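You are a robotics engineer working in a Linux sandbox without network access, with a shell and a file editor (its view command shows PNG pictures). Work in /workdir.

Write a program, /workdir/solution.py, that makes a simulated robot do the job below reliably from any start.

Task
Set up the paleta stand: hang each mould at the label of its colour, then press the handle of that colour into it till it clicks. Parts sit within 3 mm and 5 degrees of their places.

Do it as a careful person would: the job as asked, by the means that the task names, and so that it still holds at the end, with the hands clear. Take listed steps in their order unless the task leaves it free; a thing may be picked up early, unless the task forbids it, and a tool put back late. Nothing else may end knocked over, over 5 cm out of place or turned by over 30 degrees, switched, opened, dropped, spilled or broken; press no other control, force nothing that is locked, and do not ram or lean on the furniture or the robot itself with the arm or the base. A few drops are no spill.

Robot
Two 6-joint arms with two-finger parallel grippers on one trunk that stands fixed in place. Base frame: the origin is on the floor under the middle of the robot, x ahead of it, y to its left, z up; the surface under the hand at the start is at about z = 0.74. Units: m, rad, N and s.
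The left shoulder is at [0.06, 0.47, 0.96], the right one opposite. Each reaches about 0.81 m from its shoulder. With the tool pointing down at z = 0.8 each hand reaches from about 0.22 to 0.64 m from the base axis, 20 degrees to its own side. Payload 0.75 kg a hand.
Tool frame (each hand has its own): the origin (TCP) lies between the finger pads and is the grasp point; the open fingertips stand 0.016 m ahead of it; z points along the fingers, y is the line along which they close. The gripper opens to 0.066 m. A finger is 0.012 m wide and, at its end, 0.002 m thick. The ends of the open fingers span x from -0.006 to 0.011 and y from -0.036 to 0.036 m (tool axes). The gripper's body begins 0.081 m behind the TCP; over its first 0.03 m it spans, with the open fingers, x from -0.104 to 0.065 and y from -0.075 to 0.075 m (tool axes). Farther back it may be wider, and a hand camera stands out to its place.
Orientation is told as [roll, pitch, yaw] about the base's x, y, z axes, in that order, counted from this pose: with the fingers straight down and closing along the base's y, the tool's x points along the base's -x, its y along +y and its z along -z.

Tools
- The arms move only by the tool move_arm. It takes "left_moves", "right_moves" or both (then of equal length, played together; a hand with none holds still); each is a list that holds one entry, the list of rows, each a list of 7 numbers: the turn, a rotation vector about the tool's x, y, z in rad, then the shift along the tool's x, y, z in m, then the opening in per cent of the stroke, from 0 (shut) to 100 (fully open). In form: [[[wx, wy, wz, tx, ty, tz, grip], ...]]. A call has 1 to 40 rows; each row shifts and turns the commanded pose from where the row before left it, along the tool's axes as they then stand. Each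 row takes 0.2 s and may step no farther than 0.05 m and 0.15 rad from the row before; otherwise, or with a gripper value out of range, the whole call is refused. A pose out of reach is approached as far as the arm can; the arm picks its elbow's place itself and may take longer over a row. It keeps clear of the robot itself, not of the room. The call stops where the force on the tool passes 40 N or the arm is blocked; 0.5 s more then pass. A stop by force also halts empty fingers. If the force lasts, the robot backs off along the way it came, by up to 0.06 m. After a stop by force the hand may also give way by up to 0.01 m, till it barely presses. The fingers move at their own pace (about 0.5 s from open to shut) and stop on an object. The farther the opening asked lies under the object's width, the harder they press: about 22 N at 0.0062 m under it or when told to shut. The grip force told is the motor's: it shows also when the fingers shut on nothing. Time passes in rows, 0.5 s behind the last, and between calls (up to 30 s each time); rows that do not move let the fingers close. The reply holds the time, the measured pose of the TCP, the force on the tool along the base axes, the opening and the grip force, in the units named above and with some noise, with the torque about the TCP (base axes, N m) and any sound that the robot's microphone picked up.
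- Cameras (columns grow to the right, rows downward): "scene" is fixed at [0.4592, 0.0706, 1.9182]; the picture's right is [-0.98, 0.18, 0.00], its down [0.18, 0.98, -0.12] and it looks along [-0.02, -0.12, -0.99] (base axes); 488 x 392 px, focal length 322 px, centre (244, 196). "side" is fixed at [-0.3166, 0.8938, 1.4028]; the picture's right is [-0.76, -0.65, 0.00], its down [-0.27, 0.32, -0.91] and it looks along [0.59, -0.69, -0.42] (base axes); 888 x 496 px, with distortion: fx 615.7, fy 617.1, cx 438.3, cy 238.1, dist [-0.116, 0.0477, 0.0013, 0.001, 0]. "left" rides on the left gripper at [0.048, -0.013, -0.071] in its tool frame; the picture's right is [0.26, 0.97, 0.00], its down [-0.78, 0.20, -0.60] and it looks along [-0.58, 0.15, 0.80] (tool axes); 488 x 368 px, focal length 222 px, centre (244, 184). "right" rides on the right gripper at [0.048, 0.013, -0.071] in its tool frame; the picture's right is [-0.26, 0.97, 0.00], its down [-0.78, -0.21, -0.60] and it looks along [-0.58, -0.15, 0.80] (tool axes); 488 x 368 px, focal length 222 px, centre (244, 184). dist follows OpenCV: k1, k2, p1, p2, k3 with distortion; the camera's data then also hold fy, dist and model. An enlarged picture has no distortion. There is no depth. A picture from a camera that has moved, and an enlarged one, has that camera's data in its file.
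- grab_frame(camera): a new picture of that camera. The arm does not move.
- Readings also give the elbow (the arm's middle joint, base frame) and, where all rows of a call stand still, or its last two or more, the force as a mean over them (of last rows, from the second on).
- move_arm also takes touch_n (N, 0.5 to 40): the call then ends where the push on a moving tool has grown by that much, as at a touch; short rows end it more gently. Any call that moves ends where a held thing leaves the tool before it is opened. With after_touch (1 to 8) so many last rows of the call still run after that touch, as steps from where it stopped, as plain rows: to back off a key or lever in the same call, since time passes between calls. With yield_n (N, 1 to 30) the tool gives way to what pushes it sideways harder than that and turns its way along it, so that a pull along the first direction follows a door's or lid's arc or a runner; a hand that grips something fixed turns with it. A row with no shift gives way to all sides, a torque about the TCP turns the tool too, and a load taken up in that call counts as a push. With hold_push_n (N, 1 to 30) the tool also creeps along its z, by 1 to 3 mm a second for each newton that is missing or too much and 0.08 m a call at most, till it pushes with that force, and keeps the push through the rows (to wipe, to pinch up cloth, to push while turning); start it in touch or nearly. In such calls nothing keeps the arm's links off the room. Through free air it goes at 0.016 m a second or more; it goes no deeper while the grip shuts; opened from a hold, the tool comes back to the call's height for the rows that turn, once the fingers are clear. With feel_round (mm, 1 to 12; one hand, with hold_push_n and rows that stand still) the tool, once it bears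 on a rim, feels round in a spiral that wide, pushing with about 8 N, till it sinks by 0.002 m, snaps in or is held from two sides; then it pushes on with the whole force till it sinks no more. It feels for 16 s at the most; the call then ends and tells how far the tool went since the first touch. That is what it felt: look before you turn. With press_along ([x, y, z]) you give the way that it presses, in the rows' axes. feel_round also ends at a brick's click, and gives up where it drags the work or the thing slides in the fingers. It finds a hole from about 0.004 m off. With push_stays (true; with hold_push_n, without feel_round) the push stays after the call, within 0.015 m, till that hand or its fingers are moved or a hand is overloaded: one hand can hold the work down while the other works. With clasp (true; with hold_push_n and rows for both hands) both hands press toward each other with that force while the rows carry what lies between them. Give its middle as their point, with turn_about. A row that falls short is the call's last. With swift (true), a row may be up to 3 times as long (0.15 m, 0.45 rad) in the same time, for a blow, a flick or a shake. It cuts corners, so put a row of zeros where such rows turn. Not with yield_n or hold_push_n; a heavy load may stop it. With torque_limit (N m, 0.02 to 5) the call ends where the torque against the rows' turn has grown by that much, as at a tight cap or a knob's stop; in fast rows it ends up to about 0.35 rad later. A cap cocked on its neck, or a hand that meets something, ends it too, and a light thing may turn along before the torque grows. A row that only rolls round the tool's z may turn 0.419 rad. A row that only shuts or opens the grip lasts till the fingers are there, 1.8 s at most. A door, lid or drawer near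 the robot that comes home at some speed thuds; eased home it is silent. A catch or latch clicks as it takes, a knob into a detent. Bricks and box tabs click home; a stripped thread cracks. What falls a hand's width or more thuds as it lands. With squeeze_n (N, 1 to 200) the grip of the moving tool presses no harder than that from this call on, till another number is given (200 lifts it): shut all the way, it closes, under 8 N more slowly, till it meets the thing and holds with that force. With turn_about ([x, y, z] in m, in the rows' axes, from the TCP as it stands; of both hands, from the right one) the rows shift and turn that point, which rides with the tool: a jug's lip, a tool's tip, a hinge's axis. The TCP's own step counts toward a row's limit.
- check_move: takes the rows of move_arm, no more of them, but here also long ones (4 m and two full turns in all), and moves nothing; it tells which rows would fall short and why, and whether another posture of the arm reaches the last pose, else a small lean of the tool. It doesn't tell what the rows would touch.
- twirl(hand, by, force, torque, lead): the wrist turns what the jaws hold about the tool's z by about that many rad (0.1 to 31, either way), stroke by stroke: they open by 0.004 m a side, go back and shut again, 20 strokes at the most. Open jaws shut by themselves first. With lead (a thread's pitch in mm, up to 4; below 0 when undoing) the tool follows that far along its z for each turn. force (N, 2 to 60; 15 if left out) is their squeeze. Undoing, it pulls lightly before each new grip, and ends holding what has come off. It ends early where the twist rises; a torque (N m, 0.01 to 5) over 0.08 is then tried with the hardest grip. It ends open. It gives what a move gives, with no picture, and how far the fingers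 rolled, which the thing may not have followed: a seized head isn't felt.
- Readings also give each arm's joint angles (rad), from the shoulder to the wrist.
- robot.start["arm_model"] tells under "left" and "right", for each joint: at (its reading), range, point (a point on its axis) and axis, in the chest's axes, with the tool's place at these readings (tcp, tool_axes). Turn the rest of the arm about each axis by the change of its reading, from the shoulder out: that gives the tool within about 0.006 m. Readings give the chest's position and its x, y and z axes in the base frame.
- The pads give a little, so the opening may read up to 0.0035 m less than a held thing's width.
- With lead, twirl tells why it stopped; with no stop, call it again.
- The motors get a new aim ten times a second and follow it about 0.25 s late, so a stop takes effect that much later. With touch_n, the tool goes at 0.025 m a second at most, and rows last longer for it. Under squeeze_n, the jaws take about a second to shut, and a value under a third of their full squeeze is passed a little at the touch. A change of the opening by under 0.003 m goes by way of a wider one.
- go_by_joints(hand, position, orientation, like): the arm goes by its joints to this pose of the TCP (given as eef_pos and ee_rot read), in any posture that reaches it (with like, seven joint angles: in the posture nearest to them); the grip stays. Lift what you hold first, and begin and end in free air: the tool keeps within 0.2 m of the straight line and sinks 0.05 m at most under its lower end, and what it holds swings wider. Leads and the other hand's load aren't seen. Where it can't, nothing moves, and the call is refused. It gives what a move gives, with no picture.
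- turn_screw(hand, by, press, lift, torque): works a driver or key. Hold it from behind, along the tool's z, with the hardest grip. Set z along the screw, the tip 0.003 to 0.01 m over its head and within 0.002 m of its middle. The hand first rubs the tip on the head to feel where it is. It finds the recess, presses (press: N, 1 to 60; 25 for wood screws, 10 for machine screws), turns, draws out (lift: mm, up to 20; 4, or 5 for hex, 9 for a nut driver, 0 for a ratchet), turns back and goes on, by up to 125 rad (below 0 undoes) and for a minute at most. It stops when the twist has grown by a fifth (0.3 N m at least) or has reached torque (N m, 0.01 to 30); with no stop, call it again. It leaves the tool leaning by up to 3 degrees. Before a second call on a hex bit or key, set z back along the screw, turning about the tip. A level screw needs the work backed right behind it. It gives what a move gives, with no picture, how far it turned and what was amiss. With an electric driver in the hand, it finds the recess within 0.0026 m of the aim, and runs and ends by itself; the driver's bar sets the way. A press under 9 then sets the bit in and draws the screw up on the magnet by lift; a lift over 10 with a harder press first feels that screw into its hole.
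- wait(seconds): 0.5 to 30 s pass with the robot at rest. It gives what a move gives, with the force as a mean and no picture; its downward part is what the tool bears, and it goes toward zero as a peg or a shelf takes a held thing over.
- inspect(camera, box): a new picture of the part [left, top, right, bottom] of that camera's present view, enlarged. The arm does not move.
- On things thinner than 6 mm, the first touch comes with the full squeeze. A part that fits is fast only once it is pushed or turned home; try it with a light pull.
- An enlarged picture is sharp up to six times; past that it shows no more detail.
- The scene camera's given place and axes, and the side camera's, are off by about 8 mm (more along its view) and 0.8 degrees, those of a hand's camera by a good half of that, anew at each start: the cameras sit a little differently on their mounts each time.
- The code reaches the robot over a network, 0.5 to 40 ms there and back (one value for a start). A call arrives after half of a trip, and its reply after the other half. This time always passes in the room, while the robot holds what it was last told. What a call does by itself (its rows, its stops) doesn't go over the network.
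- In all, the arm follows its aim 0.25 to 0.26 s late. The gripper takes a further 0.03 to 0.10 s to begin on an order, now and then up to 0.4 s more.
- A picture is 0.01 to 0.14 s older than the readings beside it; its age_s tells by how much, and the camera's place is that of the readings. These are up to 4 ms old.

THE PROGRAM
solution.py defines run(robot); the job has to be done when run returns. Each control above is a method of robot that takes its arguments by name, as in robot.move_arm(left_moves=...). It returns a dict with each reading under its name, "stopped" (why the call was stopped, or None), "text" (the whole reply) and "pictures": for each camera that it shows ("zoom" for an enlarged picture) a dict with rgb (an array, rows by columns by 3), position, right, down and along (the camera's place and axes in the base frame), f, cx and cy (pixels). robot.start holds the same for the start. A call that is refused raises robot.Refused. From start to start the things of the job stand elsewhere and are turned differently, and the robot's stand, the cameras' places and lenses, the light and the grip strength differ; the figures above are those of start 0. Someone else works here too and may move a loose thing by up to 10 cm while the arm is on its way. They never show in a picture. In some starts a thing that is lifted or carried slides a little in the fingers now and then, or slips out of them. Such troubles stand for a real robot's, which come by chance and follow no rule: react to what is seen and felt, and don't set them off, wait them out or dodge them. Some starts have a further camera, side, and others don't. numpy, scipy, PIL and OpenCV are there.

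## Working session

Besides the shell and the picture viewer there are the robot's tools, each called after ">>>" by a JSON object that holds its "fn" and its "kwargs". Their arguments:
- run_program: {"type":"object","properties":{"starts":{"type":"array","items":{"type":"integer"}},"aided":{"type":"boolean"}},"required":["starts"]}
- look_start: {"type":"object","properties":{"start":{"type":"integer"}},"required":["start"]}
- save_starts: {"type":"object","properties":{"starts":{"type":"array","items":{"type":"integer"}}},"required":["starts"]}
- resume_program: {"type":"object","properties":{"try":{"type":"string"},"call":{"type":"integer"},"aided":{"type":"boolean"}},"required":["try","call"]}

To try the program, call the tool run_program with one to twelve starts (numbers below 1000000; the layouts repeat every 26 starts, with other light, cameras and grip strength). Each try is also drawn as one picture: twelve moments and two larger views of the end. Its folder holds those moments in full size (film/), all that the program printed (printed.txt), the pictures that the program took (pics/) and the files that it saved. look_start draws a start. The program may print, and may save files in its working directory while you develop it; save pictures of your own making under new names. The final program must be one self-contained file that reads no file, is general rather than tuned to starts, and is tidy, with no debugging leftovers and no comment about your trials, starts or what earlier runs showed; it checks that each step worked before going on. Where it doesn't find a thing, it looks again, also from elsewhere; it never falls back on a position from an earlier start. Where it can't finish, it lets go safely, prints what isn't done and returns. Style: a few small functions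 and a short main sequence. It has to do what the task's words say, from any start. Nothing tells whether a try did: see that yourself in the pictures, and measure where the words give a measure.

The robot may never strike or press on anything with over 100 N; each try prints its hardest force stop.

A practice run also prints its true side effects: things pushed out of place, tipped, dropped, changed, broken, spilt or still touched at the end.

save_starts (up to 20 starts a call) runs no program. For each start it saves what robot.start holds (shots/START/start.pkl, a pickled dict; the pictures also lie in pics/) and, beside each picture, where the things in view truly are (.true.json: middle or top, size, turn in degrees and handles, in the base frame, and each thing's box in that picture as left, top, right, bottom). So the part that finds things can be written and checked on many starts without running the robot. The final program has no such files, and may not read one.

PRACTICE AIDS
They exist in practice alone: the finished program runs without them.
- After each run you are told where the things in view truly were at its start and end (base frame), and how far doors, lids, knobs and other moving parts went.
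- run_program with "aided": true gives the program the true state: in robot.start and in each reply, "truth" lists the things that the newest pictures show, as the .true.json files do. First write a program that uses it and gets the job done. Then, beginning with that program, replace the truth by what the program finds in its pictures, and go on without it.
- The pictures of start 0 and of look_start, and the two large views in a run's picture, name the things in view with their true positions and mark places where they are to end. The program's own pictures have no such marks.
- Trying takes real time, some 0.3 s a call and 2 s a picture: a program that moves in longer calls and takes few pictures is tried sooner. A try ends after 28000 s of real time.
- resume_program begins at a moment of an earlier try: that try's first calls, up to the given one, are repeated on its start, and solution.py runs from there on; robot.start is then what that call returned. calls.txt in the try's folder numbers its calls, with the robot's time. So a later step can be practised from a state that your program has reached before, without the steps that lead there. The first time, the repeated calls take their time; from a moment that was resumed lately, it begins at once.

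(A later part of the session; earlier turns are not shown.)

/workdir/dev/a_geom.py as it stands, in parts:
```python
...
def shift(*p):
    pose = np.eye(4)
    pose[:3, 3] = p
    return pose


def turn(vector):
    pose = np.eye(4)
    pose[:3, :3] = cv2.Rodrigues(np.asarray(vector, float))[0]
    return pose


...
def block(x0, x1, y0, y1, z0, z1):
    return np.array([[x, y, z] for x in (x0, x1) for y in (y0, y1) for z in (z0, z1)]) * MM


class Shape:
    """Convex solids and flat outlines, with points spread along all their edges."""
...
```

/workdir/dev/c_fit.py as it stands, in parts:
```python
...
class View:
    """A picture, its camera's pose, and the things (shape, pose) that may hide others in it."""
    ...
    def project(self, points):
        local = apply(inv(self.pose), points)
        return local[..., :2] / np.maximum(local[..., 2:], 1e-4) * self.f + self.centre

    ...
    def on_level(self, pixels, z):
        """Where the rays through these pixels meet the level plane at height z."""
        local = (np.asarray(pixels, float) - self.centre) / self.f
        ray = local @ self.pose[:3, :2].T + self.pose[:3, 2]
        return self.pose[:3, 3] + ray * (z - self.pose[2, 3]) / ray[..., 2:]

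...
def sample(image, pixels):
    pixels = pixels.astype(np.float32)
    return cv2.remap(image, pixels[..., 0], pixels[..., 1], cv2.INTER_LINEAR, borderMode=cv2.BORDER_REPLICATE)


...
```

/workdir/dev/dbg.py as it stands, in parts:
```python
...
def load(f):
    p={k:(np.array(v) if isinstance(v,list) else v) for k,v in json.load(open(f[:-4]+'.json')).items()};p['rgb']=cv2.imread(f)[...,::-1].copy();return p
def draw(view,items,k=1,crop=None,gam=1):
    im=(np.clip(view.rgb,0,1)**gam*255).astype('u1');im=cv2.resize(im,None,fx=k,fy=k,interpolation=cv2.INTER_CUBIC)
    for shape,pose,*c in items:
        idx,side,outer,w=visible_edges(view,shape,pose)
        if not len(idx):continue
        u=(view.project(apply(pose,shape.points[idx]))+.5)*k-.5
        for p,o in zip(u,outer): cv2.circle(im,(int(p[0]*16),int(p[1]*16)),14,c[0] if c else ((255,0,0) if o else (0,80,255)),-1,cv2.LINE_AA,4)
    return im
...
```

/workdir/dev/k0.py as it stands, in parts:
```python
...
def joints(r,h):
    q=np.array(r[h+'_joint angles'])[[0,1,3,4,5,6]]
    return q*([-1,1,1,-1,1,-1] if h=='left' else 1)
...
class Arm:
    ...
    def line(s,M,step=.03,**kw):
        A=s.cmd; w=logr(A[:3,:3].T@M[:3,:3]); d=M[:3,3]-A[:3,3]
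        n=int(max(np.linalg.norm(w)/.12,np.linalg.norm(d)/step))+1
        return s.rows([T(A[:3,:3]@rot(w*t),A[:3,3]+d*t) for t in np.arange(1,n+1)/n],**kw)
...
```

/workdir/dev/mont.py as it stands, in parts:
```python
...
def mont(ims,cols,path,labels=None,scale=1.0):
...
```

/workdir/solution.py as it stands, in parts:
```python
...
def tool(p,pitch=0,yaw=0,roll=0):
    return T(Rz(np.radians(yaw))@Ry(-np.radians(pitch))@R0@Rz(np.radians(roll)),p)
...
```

```bash
cd /workdir; cat > /tmp/v.py <<'E'
exec(open('/workdir/dev/calib.py').read())
log,fr=pickle.load(open('runs/008_start0/log.pkl','rb'))
l=[x for x in log if x['tag'] in('holder','board','leaflet')]
mont([x['pic']['rgb'][:,150:738] if x['pic']['rgb'].shape[1]>800 else x['pic']['rgb'] for x in l],3,'tmp/c.png',None,.9)
E
python3 /tmp/v.py
```

```text
(no output)
```

View /workdir/tmp/c.png

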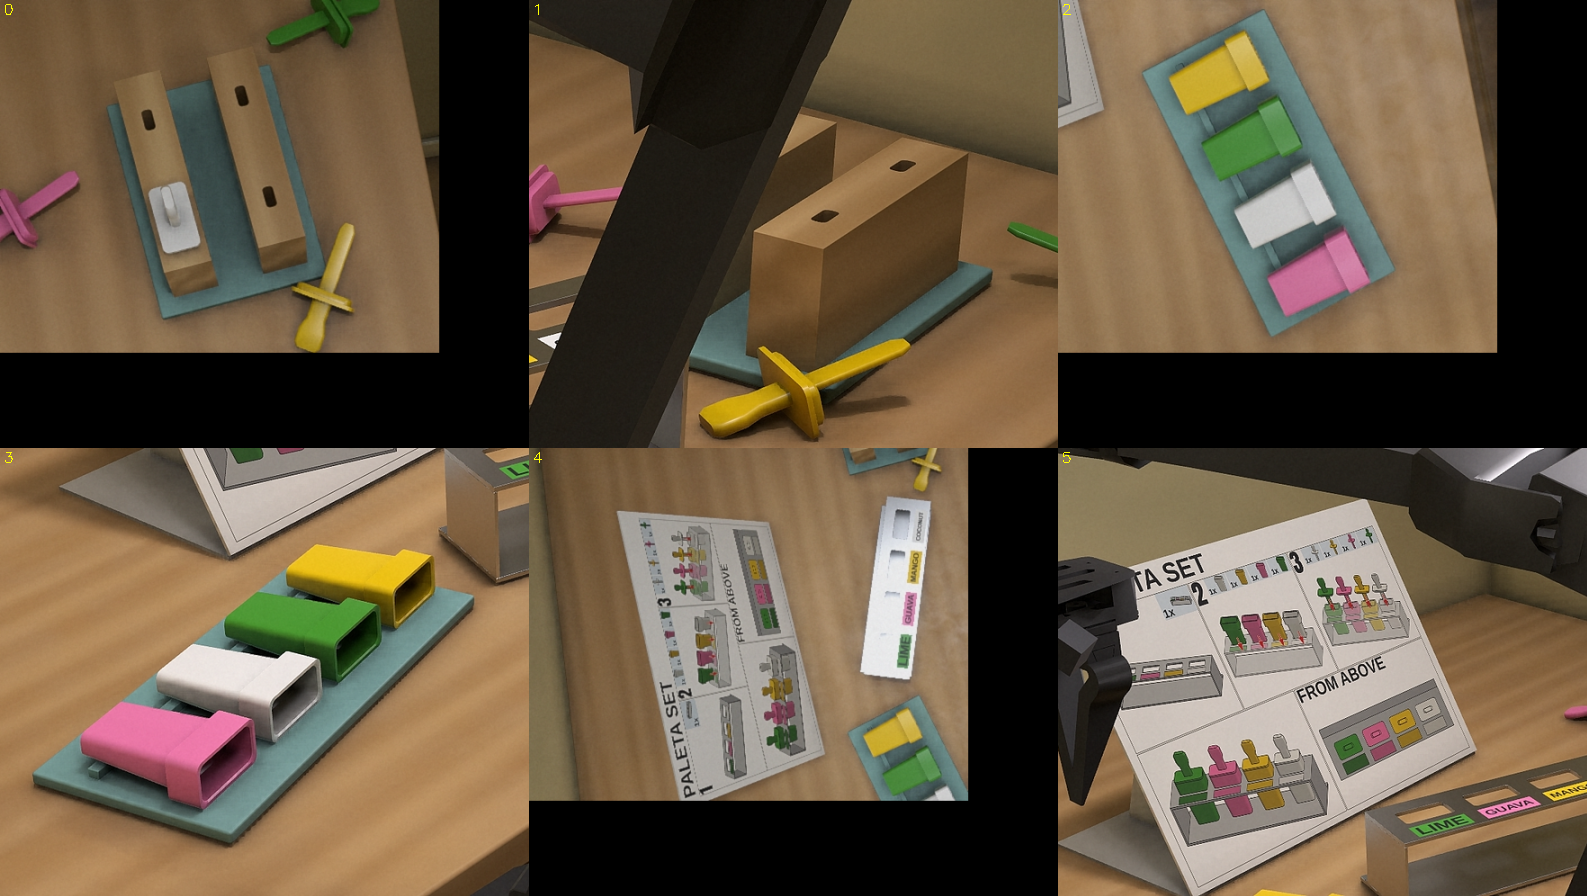

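```bash
cd /workdir; cat > dev/cal5.py <<'E'
exec(open('/workdir/dev/calib.py').read())
log,fr=pickle.load(open('runs/008_start0/log.pkl','rb'))
log5=pickle.load(open('runs/005_start0/log.pkl','rb'))
def holder(L=85,W=20,C=42,T=10,px=100,py=75):
    return Shape([block(-px,px,-py,py,0,T)]+[block(-L,L,s*C-W,s*C+W,T,80) for s in(1,-1)],(),4.1*MM)
H=holder();M=shift(.485,-.4,.74)@turn(Z*rad(-85))
plate=Shape([block(-100,100,-75,75,0,10)],(),4*MM)
data=[]
for i in (21,22):
    v=View(log[i]['pic']);sp=np.r_[[.01]*2,.03,.02,.02,.005]
    v.hiders=[(Shape([block(-85,85,s*42-20,s*42+20,10,80) for s in (1,-1)]),M)]
    p,sh=fit([v],plate,'teal',M,sp,(50,30,20,12,8,5,3));v.hiders=[];print(sh,dg(gap(M,p)))
    data.append(dict(views=[v],colour=None,pose=p,spread=sp/3,anchor=p))
import itertools
ims=[draw(d['views'][0],[(H,d['pose'])],1) for d in data]
th=json.load(open('shots/0/pics/000_side.true.json'))['things'];print([t for t in th if 'paleta' not in t['name']])
v=View(log[25]['pic']);
for name,px in dict(bl=(824-529,754-448),br=(770-529,521-448)).items(): print(name,v.on_level(np.array(px)/.9,.742))
v=View(log[20]['pic']);ims.append((v.rgb**.5*255).astype('u1'))
mont(ims,2,'tmp/a.png',None,1)
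for s in range(26):
    for c in ('scene','side','left','right'):
        try: th=json.load(open(f'shots/{s}/pics/000_{c}.true.json'))['things']
        except: continue
        t=[t for t in th if 'paleta' not in t['name'] and 'holder' not in t['name'] and 'board' not in t['name']]
        if t: print(s,[(x['name'],x['centre'],x['size'],x['yaw']) for x in t]);break
E
python3 dev/cal5.py
```

```text
0.8055602625399143 [ 0.  -0.1  0.1  5.7 -7.3 -8.1]
0.3167487535805357 [ 0.   0.  -0.2 -3.9  0.8 -0.4]
[{'name': 'handle holder', 'centre': [0.485, -0.4, 0.78], 'size': [0.2, 0.15, 0.08], 'yaw': -85.0, 'tilt': 0, 'foot_top_z': [0.74, 0.82], 'box': [487, 191, 570, 252]}, {'name': 'mould board', 'centre': [0.518, 0.273, 0.748], 'size': [0.29, 0.14, 0.017], 'yaw': -73.0, 'tilt': 0, 'foot_top_z': [0.74, 0.757], 'box': [245, 292, 388, 383]}]
bl [0.68 0.18 0.74]
br [ 0.71 -0.24  0.74]
```

View /workdir/tmp/a.png

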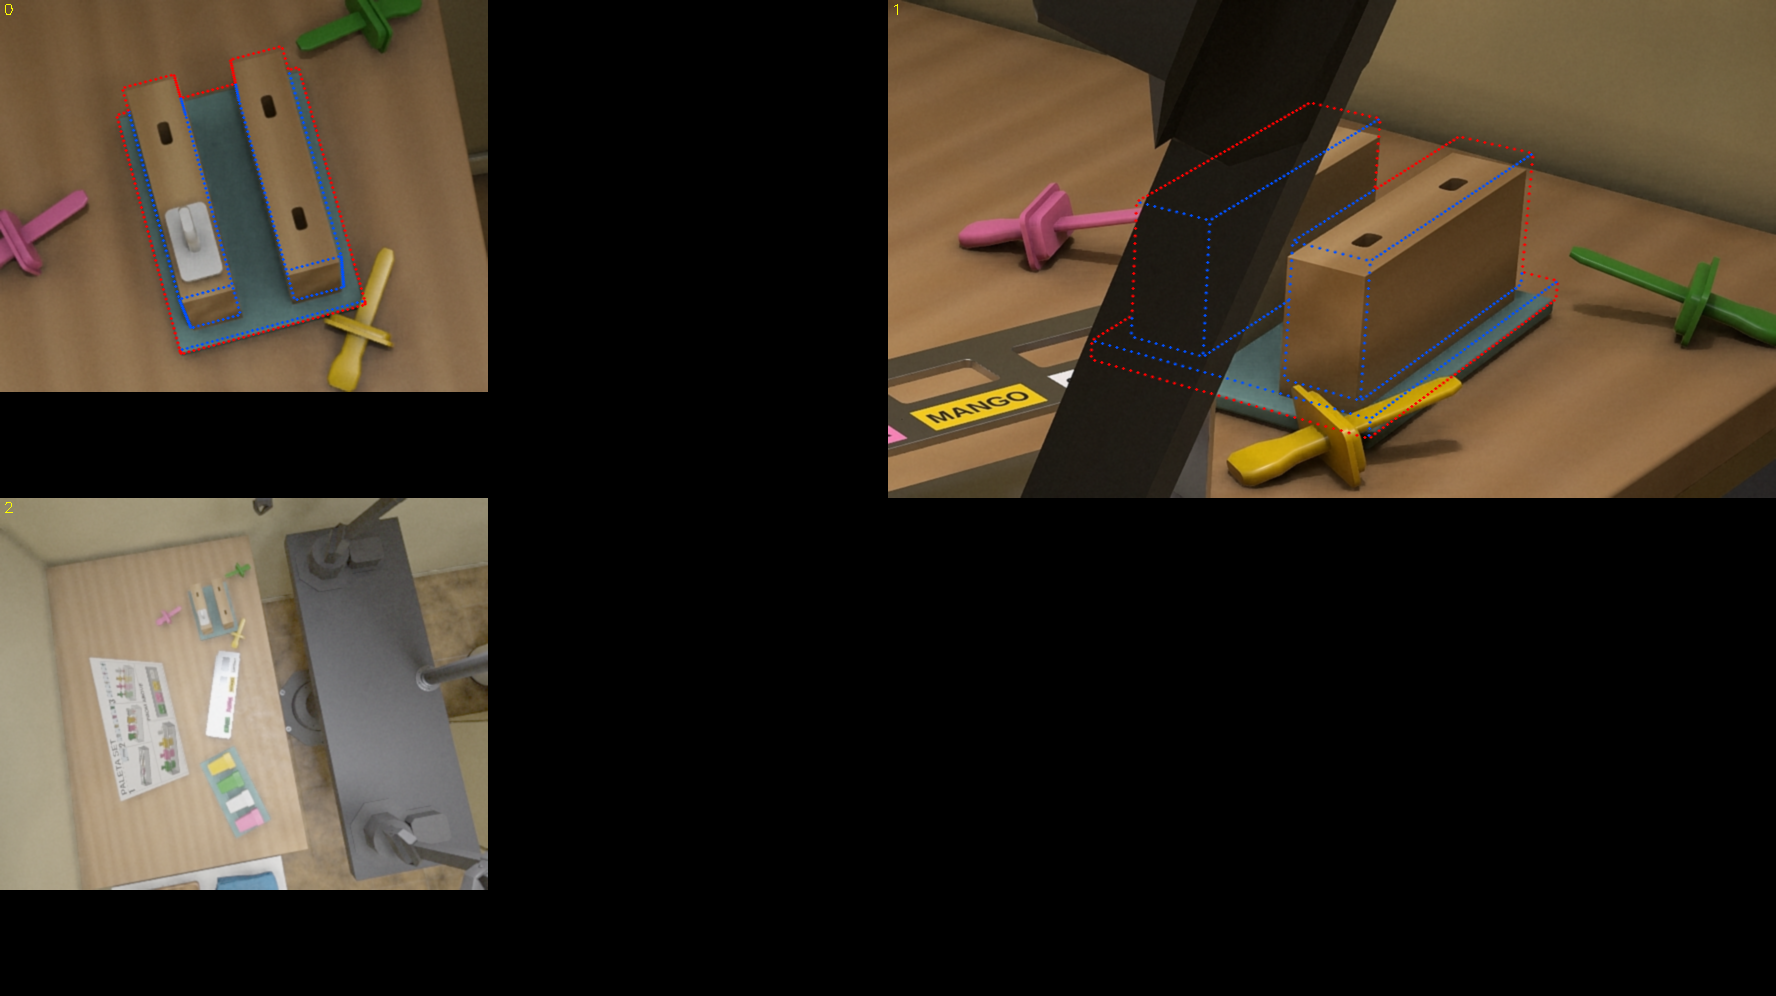

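```bash
cd /workdir; cat > /tmp/v.py <<'E'
exec(open('/workdir/dev/calib.py').read())
ims=[]
for s in range(26):
    p=load(f'shots/{s}/pics/000_scene.png');v=View(p)
    r=.003
    ys,xs=np.meshgrid(np.arange(.6,-.7,-r),np.arange(.86,.12,-r))
    P=np.dstack([xs,ys,xs*0+.745]);im=(np.clip(sample(p['rgb']/np.float32(255),v.project(P)),0,1)**.7*255).astype('u1').copy()
    for x in (.2,.4,.6): cv2.line(im,(0,int((.86-x)/r)),(8,int((.86-x)/r)),(255,0,0))
    for y in (.47,-.47): cv2.circle(im,(int((.6-y)/r),int((.86-.06)/r)),int(.59/r),(0,0,255))
    ims.append(im)
mont(ims,4,'tmp/a.png',None,1)
E
python3 /tmp/v.py
```

```text
(no output)
```

View /workdir/tmp/a.png

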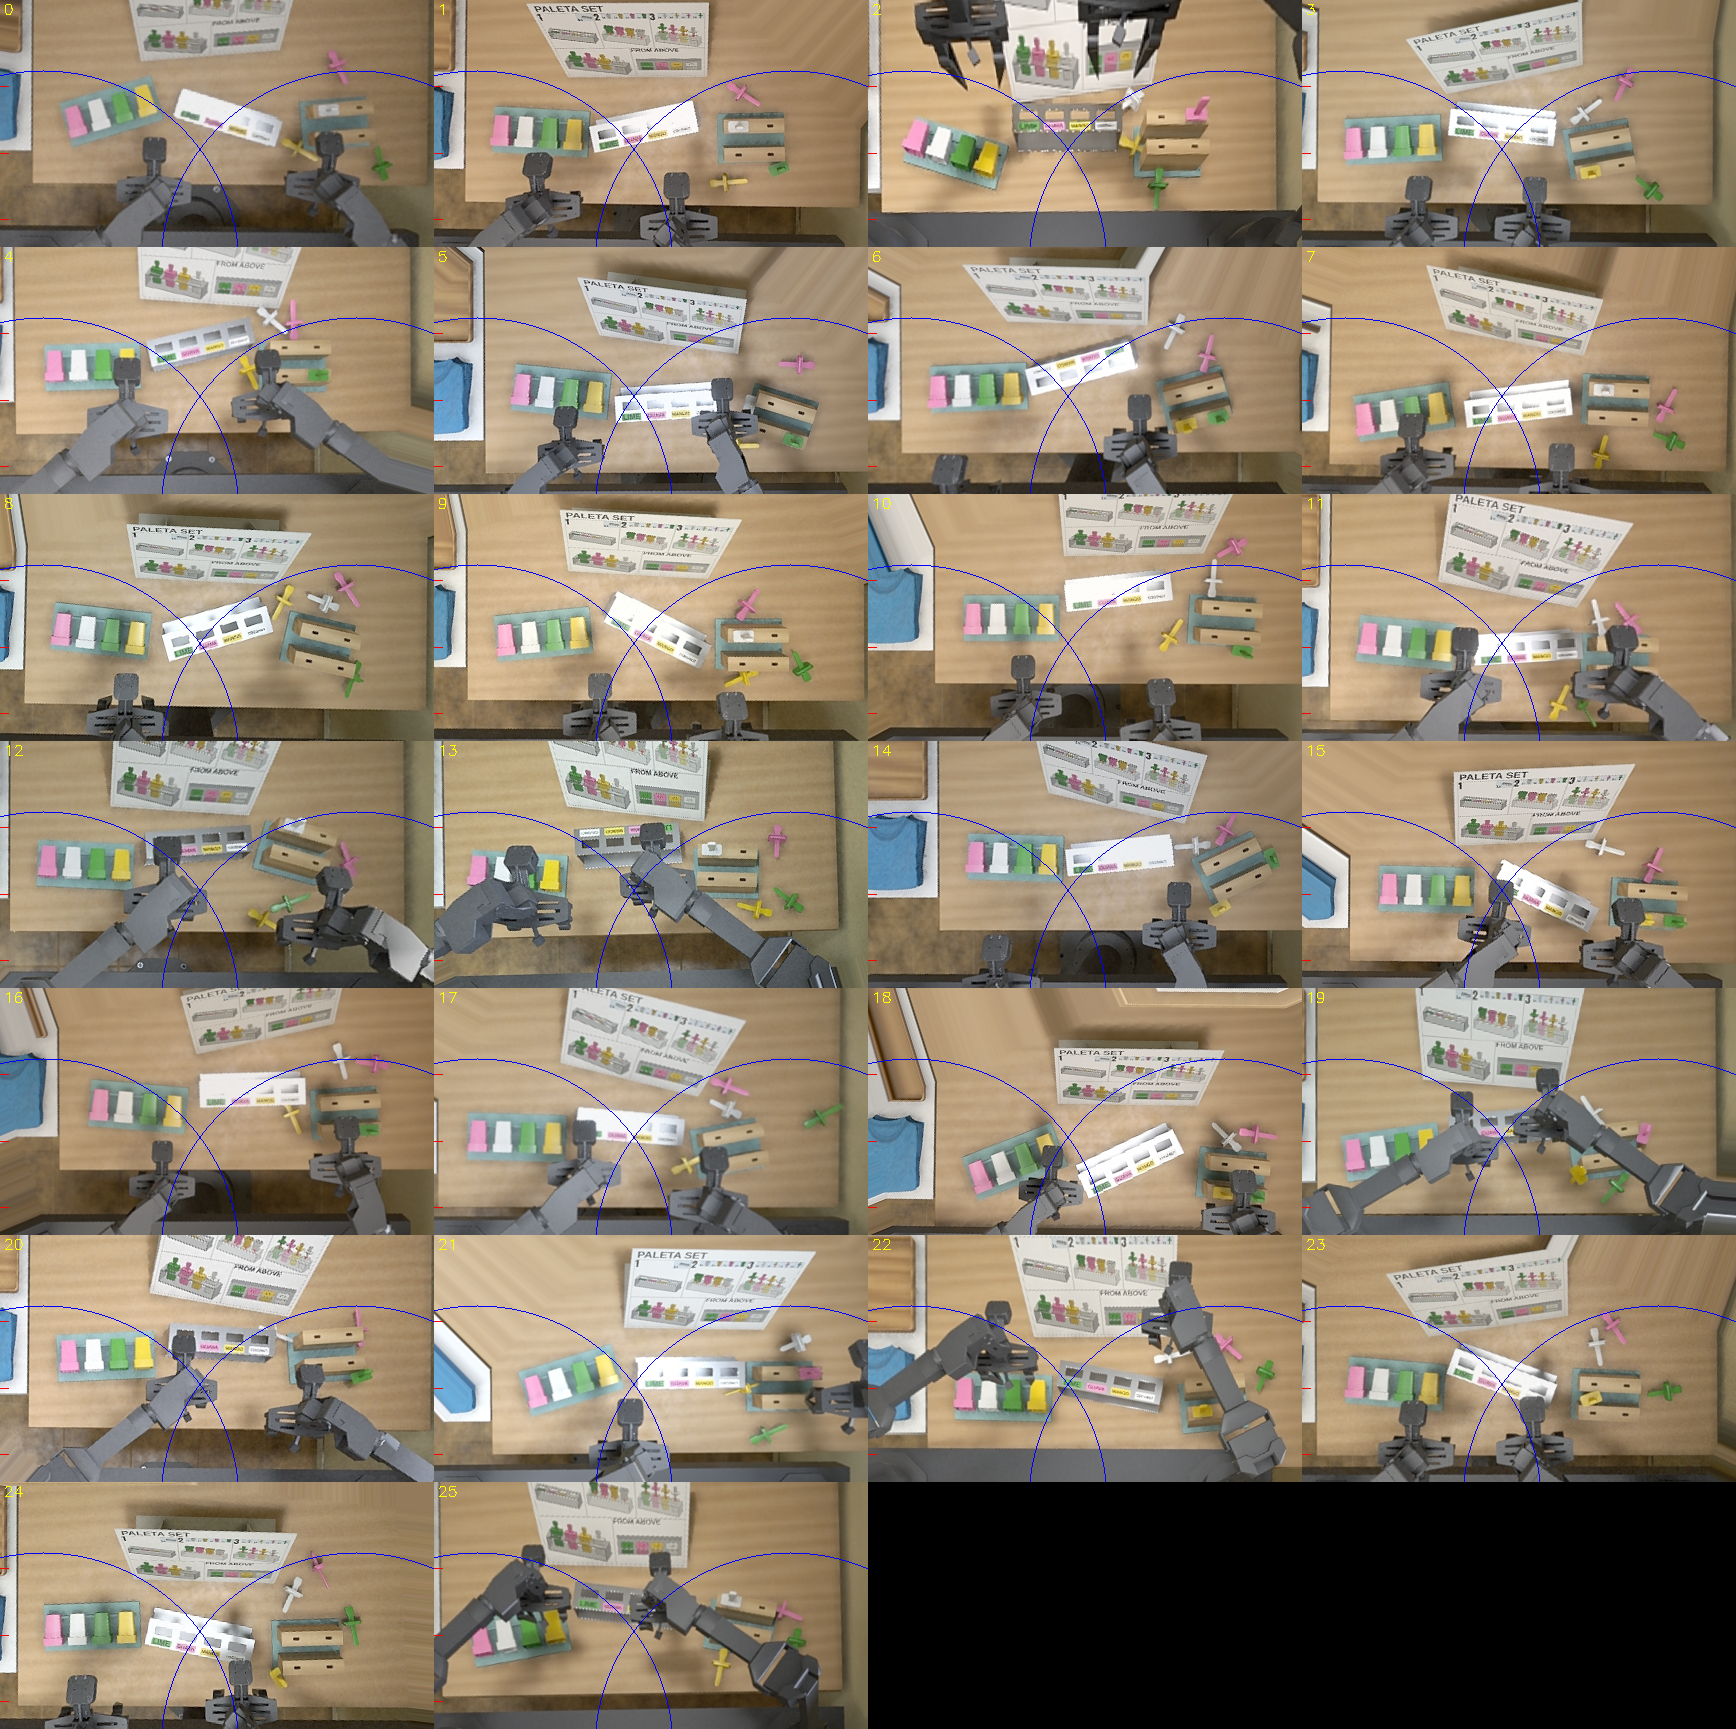

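```bash
cd /workdir; cat > /tmp/v.py <<'E'
exec(open('/workdir/dev/calib.py').read())
for s in range(26):
    d=pickle.load(open(f'shots/{s}/start.pkl','rb'));p=d['pictures']['scene']
    print(s,np.round(p['position'],2),round(p['f']),p['rgb'].shape[:2],'dist' in p,'side' in d['pictures'],np.round(d['left_eef_pos'],2),np.round(d['right_eef_pos'],2),k0.joints(d,'left').round(1),k0.joints(d,'right').round(1))
E
python3 /tmp/v.py; cat dev/e3.py
```

```text
0 [0.46 0.07 1.92] 322 (392, 488) False True [0.33 0.12 1.04] [ 0.35 -0.23  1.03] [-0.9  0.3  1.2 -0.   1.6 -0.9] [0.7 0.1 1.6 0.  1.5 0.7]
1 [ 0.55 -0.19  1.83] 358 (392, 488) False True [0.34 0.11 1.01] [ 0.31 -0.16  1.04] [-0.9  0.3  1.3 -0.   1.6 -0.9] [0.9 0.1 1.5 0.  1.5 0.9]
2 [-0.14  0.    1.48] 242 (392, 488) False True [0.38 0.18 0.98] [ 0.34 -0.09  1.03] [-0.7  0.3  1.5 -0.   1.4 -0.7] [0.9 0.4 1.1 0.  1.7 0.9]
3 [ 0.68 -0.11  1.89] 398 (392, 488) False True [0.33 0.14 1.01] [ 0.34 -0.1   1.03] [-0.9  0.2  1.4 -0.   1.5 -0.9] [0.9 0.4 1.1 0.  1.6 0.9]
4 [0.27 0.1  1.82] 403 (392, 488) False True [0.31 0.18 1.07] [ 0.34 -0.11  0.98] [-0.9  0.1  1.4 -0.   1.7 -0.9] [0.9 0.4 1.4 0.  1.4 0.9]
5 [ 0.65 -0.29  2.18] 510 (392, 488) False True [0.34 0.09 0.98] [ 0.42 -0.28  1.  ] [-0.9  0.4  1.2 -0.   1.5 -0.9] [0.5 0.2 1.5 0.  1.4 0.5]
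6 [ 0.74 -0.23  1.78] 406 (392, 488) False True [0.33 0.13 1.05] [ 0.41 -0.21  0.98] [-0.9  0.3  1.2 -0.   1.6 -0.9] [0.6 0.3 1.4 0.  1.4 0.6]
7 [ 0.62 -0.17  1.9 ] 421 (392, 488) False True [0.34 0.12 1.02] [ 0.3  -0.18  1.09] [-0.9  0.3  1.3 -0.   1.6 -0.9] [ 0.9  0.1  1.4 -0.   1.7  0.9]
8 [0.75 0.08 1.83] 379 (392, 488) False True [0.38 0.18 1.  ] [ 0.3  -0.18  1.1 ] [-0.7  0.3  1.4 -0.   1.5 -0.7] [0.9 0.1 1.4 0.  1.7 0.9]
9 [0.68 0.09 1.84] 391 (392, 488) False True [0.34 0.11 1.  ] [ 0.32 -0.15  1.06] [-0.9  0.3  1.3 -0.   1.5 -0.9] [0.9 0.2 1.3 0.  1.6 0.9]
10 [ 0.6  -0.03  1.85] 384 (392, 488) False True [0.34 0.09 0.98] [ 0.31 -0.17  1.07] [-0.9  0.4  1.2 -0.   1.5 -0.9] [ 0.9  0.1  1.4 -0.   1.6  0.9]
11 [0.36 0.2  1.83] 311 (392, 488) False True [0.32 0.15 1.06] [ 0.33 -0.14  1.05] [-0.9  0.2  1.3 -0.   1.6 -0.9] [0.9 0.2 1.3 0.  1.6 0.9]
12 [0.21 0.28 1.82] 313 (392, 488) False True [0.31 0.17 1.08] [ 0.26 -0.12  1.08] [-0.9  0.1  1.3 -0.   1.7 -0.9] [1.  0.2 1.3 0.  1.7 1. ]
13 [ 0.12 -0.22  1.86] 418 (392, 488) False True [0.27 0.1  1.09] [ 0.33 -0.14  1.04] [-1.   0.2  1.2 -0.   1.8 -1. ] [0.9 0.2 1.3 0.  1.6 0.9]
14 [ 0.58 -0.24  1.89] 358 (392, 488) False True [0.28 0.06 1.06] [ 0.37 -0.3   1.01] [-1.1  0.4  1.  -0.   1.7 -1.1] [0.5 0.  1.7 0.  1.4 0.5]
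15 [0.48 0.15 1.82] 344 (392, 488) False True [0.35 0.07 1.  ] [ 0.31 -0.17  1.06] [-0.9  0.5  1.1 -0.   1.6 -0.9] [ 0.9  0.1  1.4 -0.   1.6  0.9]
16 [ 0.68 -0.04  2.19] 538 (392, 488) False True [0.34 0.08 0.98] [ 0.41 -0.32  1.07] [-0.9  0.5  1.2 -0.   1.5 -0.9] [0.4 0.1 1.4 0.  1.6 0.4]
17 [0.39 0.16 1.97] 376 (392, 488) False True [0.33 0.14 1.03] [ 0.27 -0.1   1.09] [-0.9  0.2  1.4 -0.   1.6 -0.9] [1.  0.3 1.1 0.  1.8 1. ]
18 [ 0.62 -0.02  2.19] 521 (392, 488) False True [0.35 0.05 0.98] [ 0.32 -0.36  1.08] [-1.   0.6  1.  -0.   1.6 -1. ] [ 0.4 -0.2  1.8  0.   1.6  0.4]
19 [-0.03  0.06  2.17] 538 (392, 488) False True [0.27 0.11 1.08] [ 0.34 -0.08  1.02] [-1.   0.2  1.3 -0.   1.7 -1. ] [0.9 0.5 1.1 0.  1.6 0.9]
20 [0.13 0.3  2.16] 465 (392, 488) False True [0.33 0.13 1.04] [ 0.27 -0.12  1.07] [-0.9  0.3  1.3 -0.   1.6 -0.9] [1.  0.2 1.3 0.  1.7 1. ]
21 [0.46 0.09 1.83] 364 (392, 488) False True [0.29 0.04 1.06] [ 0.39 -0.39  1.07] [-1.1  0.5  0.8 -0.   1.8 -1.1] [ 0.2 -0.1  1.6 -0.   1.6  0.2]
22 [-0.15 -0.27  2.15] 530 (392, 488) False True [0.29 0.05 1.05] [ 0.35 -0.32  1.08] [-1.1  0.4  1.  -0.   1.7 -1.1] [ 0.5 -0.1  1.6  0.   1.6  0.5]
23 [ 0.58 -0.1   1.89] 431 (392, 488) False True [0.32 0.14 1.02] [ 0.34 -0.1   1.04] [-0.9  0.2  1.4 -0.   1.5 -0.9] [0.9 0.4 1.1 0.  1.7 0.9]
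24 [0.73 0.   1.84] 421 (392, 488) False True [0.36 0.22 1.07] [ 0.34 -0.08  0.98] [-0.7  0.1  1.4 -0.   1.7 -0.7] [0.9 0.5 1.2 0.  1.5 0.9]
25 [-0.13 -0.12  2.16] 495 (392, 488) False True [0.38 0.18 0.98] [ 0.34 -0.11  1.01] [-0.7  0.3  1.5 -0.   1.4 -0.7] [0.9 0.3 1.3 0.  1.5 0.9]
def run(robot):
    L=Arm(robot,'left');R=Arm(robot,'right')
    log=[];fr=[]
    S=robot.start['pictures']
    def keep(tag,p,a=None): log.append(dict(tag=tag,pic=p,hand=a and a.h,M=a and pose(a.r,a.h),op=a and a.r[a.h+'_opening']))
    def snap(a,tag):
        p=robot.grab_frame(camera=a.h)['pictures'][a.h];keep(tag,p,a);return p
    def view(a,tag,P,size,poses):
        for d,pi,ya,ro in poses:
            M=tool([0,0,0],pi,ya,ro);M[:3,3]=P-M[:3,:3]@[.02,0,d]
            U=M.copy();U[2,3]=max(U[2,3],1.)
            V=a.cmd.copy();V[2,3]=max(V[2,3],1.)
            if ik(a.h,M) is None or ik(a.h,U) is None: print('skip',tag,pi,ya,ro);continue
            a.line(V);a.go(U);a.line(M)
            p=snap(a,tag+'_w');keep(tag,zoom(robot,a.h,p,P,size),a)
    R.line(tool([.4,-.4,1.05]))
    view(R,'pink',np.array([.652,-.406,.758]),.16,[(.15,20,0,170),(.15,20,0,90),(.15,20,0,-90)])
    R.line(T(p=[-.08,0,.1])@R.cmd);R.go(tool([.3,-.55,1.1]))
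    view(L,'mould',np.array([.486,.376,.765]),.13,[(.15,0,17,150),(.15,0,17,90),(.15,0,17,0),(.1,45,17,0),(.1,55,17,-150),(.15,40,-30,170),(.15,60,-73,150),(.15,60,-73,0)])
    L.line(T(p=[0,0,.15])@L.cmd);L.go(tool([.3,.55,1.1]))
    keep('scene',robot.grab_frame(camera='scene')['pictures']['scene'])
    for tag,P,sz in (('holder',[.485,-.4,.78],.3),('board',[.518,.273,.75],.35),('leaflet',[.74,-.05,.87],.55)):
        keep(tag,zoom(robot,'scene',S['scene'],P,sz));keep(tag,zoom(robot,'side',S['side'],P,sz*.8))
    pickle.dump((log,fr),open('log.pkl','wb'))
    rng=np.random.default_rng(0)
    for i in range(8):
        Ms=[]
        for a,s in ((L,1),(R,-1)):
            while True:
                M=tool([rng.uniform(.35,.55),s*rng.uniform(.2,.5),rng.uniform(1.03,1.08)],rng.uniform(0,60),rng.uniform(-30,30),rng.uniform(-170,170))
                q=ik(a.h,M)
                if q is not None and q[4]>.3 and q[2]>.7 and abs(q[5])<2.9: break
            a.go(M);fr.append((a.h,a.cmd,pose(a.r,a.h),a.r[a.h+'_ft_force'],1))
            for k in range(7):
                q=q+rng.normal(0,1,6)*[.008,.02,.015,.02,.015,.02]*rng.choice([.5,1,1.5])
                a.go(fk(a.h,q));fr.append((a.h,a.cmd,pose(a.r,a.h),a.r[a.h+'_ft_force'],0))
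            a.r=robot.wait(seconds=1);fr.append((a.h,a.cmd,pose(a.r,a.h),a.r[a.h+'_ft_force'],2))
    pickle.dump((log,fr),open('log.pkl','wb'))
```

```bash
cd /workdir
cat > dev/d_kin.py <<'E'


# ---------------------------------------------------------------- kinematics

SHOULDER = {"left": np.array([0.06, 0.47, 0.96]), "right": np.array([0.06, -0.47, 0.96])}
KINK, UPPER, FOREARM, HAND = 0.05955, 0.3, 0.3, 0.1997
AXES = (2, 1, 1, 2, 1, 2)
LINKS = ((0, 0, 0), (0, 0, 0), (KINK, 0, UPPER), (0, 0, FOREARM), (0, 0, 0), (0, 0, 0))
LIMITS = np.array([[-3.05, -1.81, 0.42, -3.05, -1.83, -3.05], [3.05, 1.22, 3.1, 3.05, 2.19, 3.05]])


def spin(axis, angle):
    """Poses that turn about the x, y or z axis (0, 1, 2) by these angles."""
    i, j = (axis + 1) % 3, (axis + 2) % 3
    poses = np.tile(np.eye(4), np.shape(angle) + (1, 1))
    poses[..., i, i] = poses[..., j, j] = np.cos(angle)
    poses[..., j, i], poses[..., i, j] = np.sin(angle), -np.sin(angle)
    return poses


def chain(side, joints):
    """The frame of each joint, then that of the tool."""
    frames = [shift(*SHOULDER[side])]
    for k, (axis, link) in enumerate(zip(AXES, LINKS)):
        frames.append(frames[-1] @ shift(*link) @ spin(axis, joints[..., k]))
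    return frames[1:] + [frames[-1] @ shift(0, 0, HAND)]


def jacobian(side, joints, point):
    """Turn and shift of a point that rides on the tool, for a turn of each joint."""
    frames = chain(side, joints)
    return np.array([np.r_[f[:3, a], np.cross(f[:3, a], point - f[:3, 3])] for f, a in zip(frames, AXES)]).T


def postures(side, poses):
    """The joint angles for these tool poses, with the wrist bent one way and the other; nan if out of reach."""
    wrist = poses[..., :3, 3] - HAND * poses[..., :3, 2] - SHOULDER[side]
    upper, kink = np.hypot(KINK, UPPER), np.arctan2(KINK, UPPER)
    cosine = ((wrist ** 2).sum(-1) - upper ** 2 - FOREARM ** 2) / (2 * upper * FOREARM)
    bend = np.arccos(np.where(abs(cosine) <= 1, cosine, np.nan))
    lean = np.arctan2(norm(wrist[..., :2], axis=-1), wrist[..., 2])
    q1, q3 = np.arctan2(wrist[..., 1], wrist[..., 0]), bend + kink
    q2 = lean - np.arctan2(FOREARM * np.sin(bend), upper + FOREARM * cosine) - kink
    w = spin(1, -q2 - q3) @ spin(2, -q1) @ poses
    return np.stack([np.stack([q1, q2, q3, np.arctan2(s * w[..., 1, 2], s * w[..., 0, 2]),
                               s * np.arccos(np.clip(w[..., 2, 2], -1, 1)),
                               np.arctan2(s * w[..., 2, 1], -s * w[..., 2, 0])], -1) for s in (1, -1)])
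E
cat > dev/e4.py <<'E'
import pickle,time
SIGN={'left':np.array([-1,1,1,-1,1,-1]),'right':np.ones(6)}
def rpose(r,h):
    M=shift(*r[h+'_eef_pos']);M[:3,:3]=Rotation.from_euler('xyz',r[h+'_ee_rot']).as_matrix()@np.diag([-1.,1,-1]);return M
def rq(r,h): return np.array(r[h+'_joint angles'])[[0,1,3,4,5,6]]*SIGN[h]
class A:
    def __init__(s,robot,h):
        s.robot=robot;s.h=h;s.r=robot.start;s.cmd=rpose(s.r,h);s.q=postures(h,s.cmd)[0];s.grip=100
    def rows(s,qs):
        rows=[]
        for M in chain(s.h,np.array(qs))[-1]:
            D=inv(s.cmd)@M;rows.append([*map(float,gap(np.eye(4),D)),s.grip]);s.cmd=M
        s.q=qs[-1];return rows
    def path(s,q,n=None):
        if n is None:
            n=1
            while True:
                P=chain(s.h,np.linspace(s.q,q,n+1))[-1]
                if all(norm(gap(a,b)[:3])<.145 and norm(gap(a,b)[3:])<.048 for a,b in zip(P,P[1:])) and abs(q-s.q).max()/n<.2:break
                n+=1
        return np.linspace(s.q,q,n+1)[1:]
    def go(s,q,**kw):
        rows=s.rows(s.path(q))
        for i in range(0,len(rows),40): s.r=s.robot.move_arm(**{s.h+'_moves':[rows[i:i+40]]},**kw);s.note()
    def note(s):
        ex=[l for l in s.r['text'].split('\n') if not l.startswith(('left_','right_','time_s','chest','left joints allow','right joints allow','truth'))]
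        if ex or s.r['stopped']: print('TEXT',s.r['time_s'],s.r['stopped'],ex)
def zoom(robot,cam,p,P,size):
    v=View(p);h,w=p['rgb'].shape[:2];u=v.project(np.array(P,float));r=size/2*p['f']/((np.asarray(P)-p['position'])@p['along'])
    r=float(np.clip(r,10,h/2-1));u=np.clip(u,[r*w/h,r],[w-r*w/h,h-r])
    return robot.inspect(camera=cam,box=[float(u[0]-r*w/h),float(u[1]-r),float(u[0]+r*w/h),float(u[1]+r)])
def park(robot,L,R):
    for f in (lambda a,s:a.q+[0,-.45,.25,0,.2,0],lambda a,s:np.array([s*.8,-1.0,2.05,0,2.0,0])):
        n=max(len(a.path(f(a,s))) for a,s in ((L,1),(R,-1)))
        L.r=R.r=robot.move_arm(**{a.h+'_moves':[a.rows(a.path(f(a,s),n))] for a,s in ((L,1),(R,-1))});L.note()
E
cat > dev/e4b.py <<'E'
def run(robot):
    L,R=A(robot,'left'),A(robot,'right')
    park(robot,L,R);print(L.r['time_s'],rq(L.r,'left')-L.q,rq(R.r,'right')-R.q)
    r=robot.grab_frame(camera='scene');S=r['pictures']['scene'];out=dict(scene=S,truth=r['truth'],zooms=[])
    for P,sz in (([.48,.28,.76],.46),([.48,-.07,.8],.46),([.36,-.41,.76],.42),([.6,-.39,.76],.42)):
        z=zoom(robot,'scene',S,P,sz);out['zooms'].append(z['pictures']['zoom'])
    pickle.dump(out,open('scene.pkl','wb'))
E
cat > dev/mk.sh <<'E'
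#!/bin/bash
cd /workdir/dev; for f in "$@"; do cat $f.py; done > /workdir/solution.py
E
chmod +x dev/mk.sh; dev/mk.sh a_geom c_fit d_kin e4 e4b; python3 -c "
exec(open('solution.py').read())
for s in (0,5):
  d=pickle.load(open(f'shots/{s}/start.pkl','rb'))
  for h in SIGN: print(postures(h,rpose(d,h))[0]-rq(d,h), gap(chain(h,rq(d,h))[-1],rpose(d,h)))
"
```

```text
[ 0.00114197 -0.00145523  0.00036082 -0.00013835 -0.00150752 -0.00082609] [-0.00212798 -0.00150247  0.00196098  0.00044526  0.00020644  0.00053286]
[-0.0006239  -0.00041037  0.00112488 -0.00067235 -0.00208269  0.00140956] [ 0.00034963 -0.00148841 -0.00198464  0.00034083 -0.00019678 -0.00018339]
[ 0.00035364  0.00076259 -0.0004593   0.00071083 -0.00131852 -0.00148573] [-0.00038096 -0.00118793  0.001773    0.00047661 -0.00012333 -0.0002309 ]
[-0.00037854 -0.0003803   0.00115785 -0.0015679   0.00022461  0.00152847] [-1.86084826e-03  1.34964829e-04 -1.69000503e-03 -7.78344999e-05
 -5.71182690e-04 -1.85377509e-04]
```

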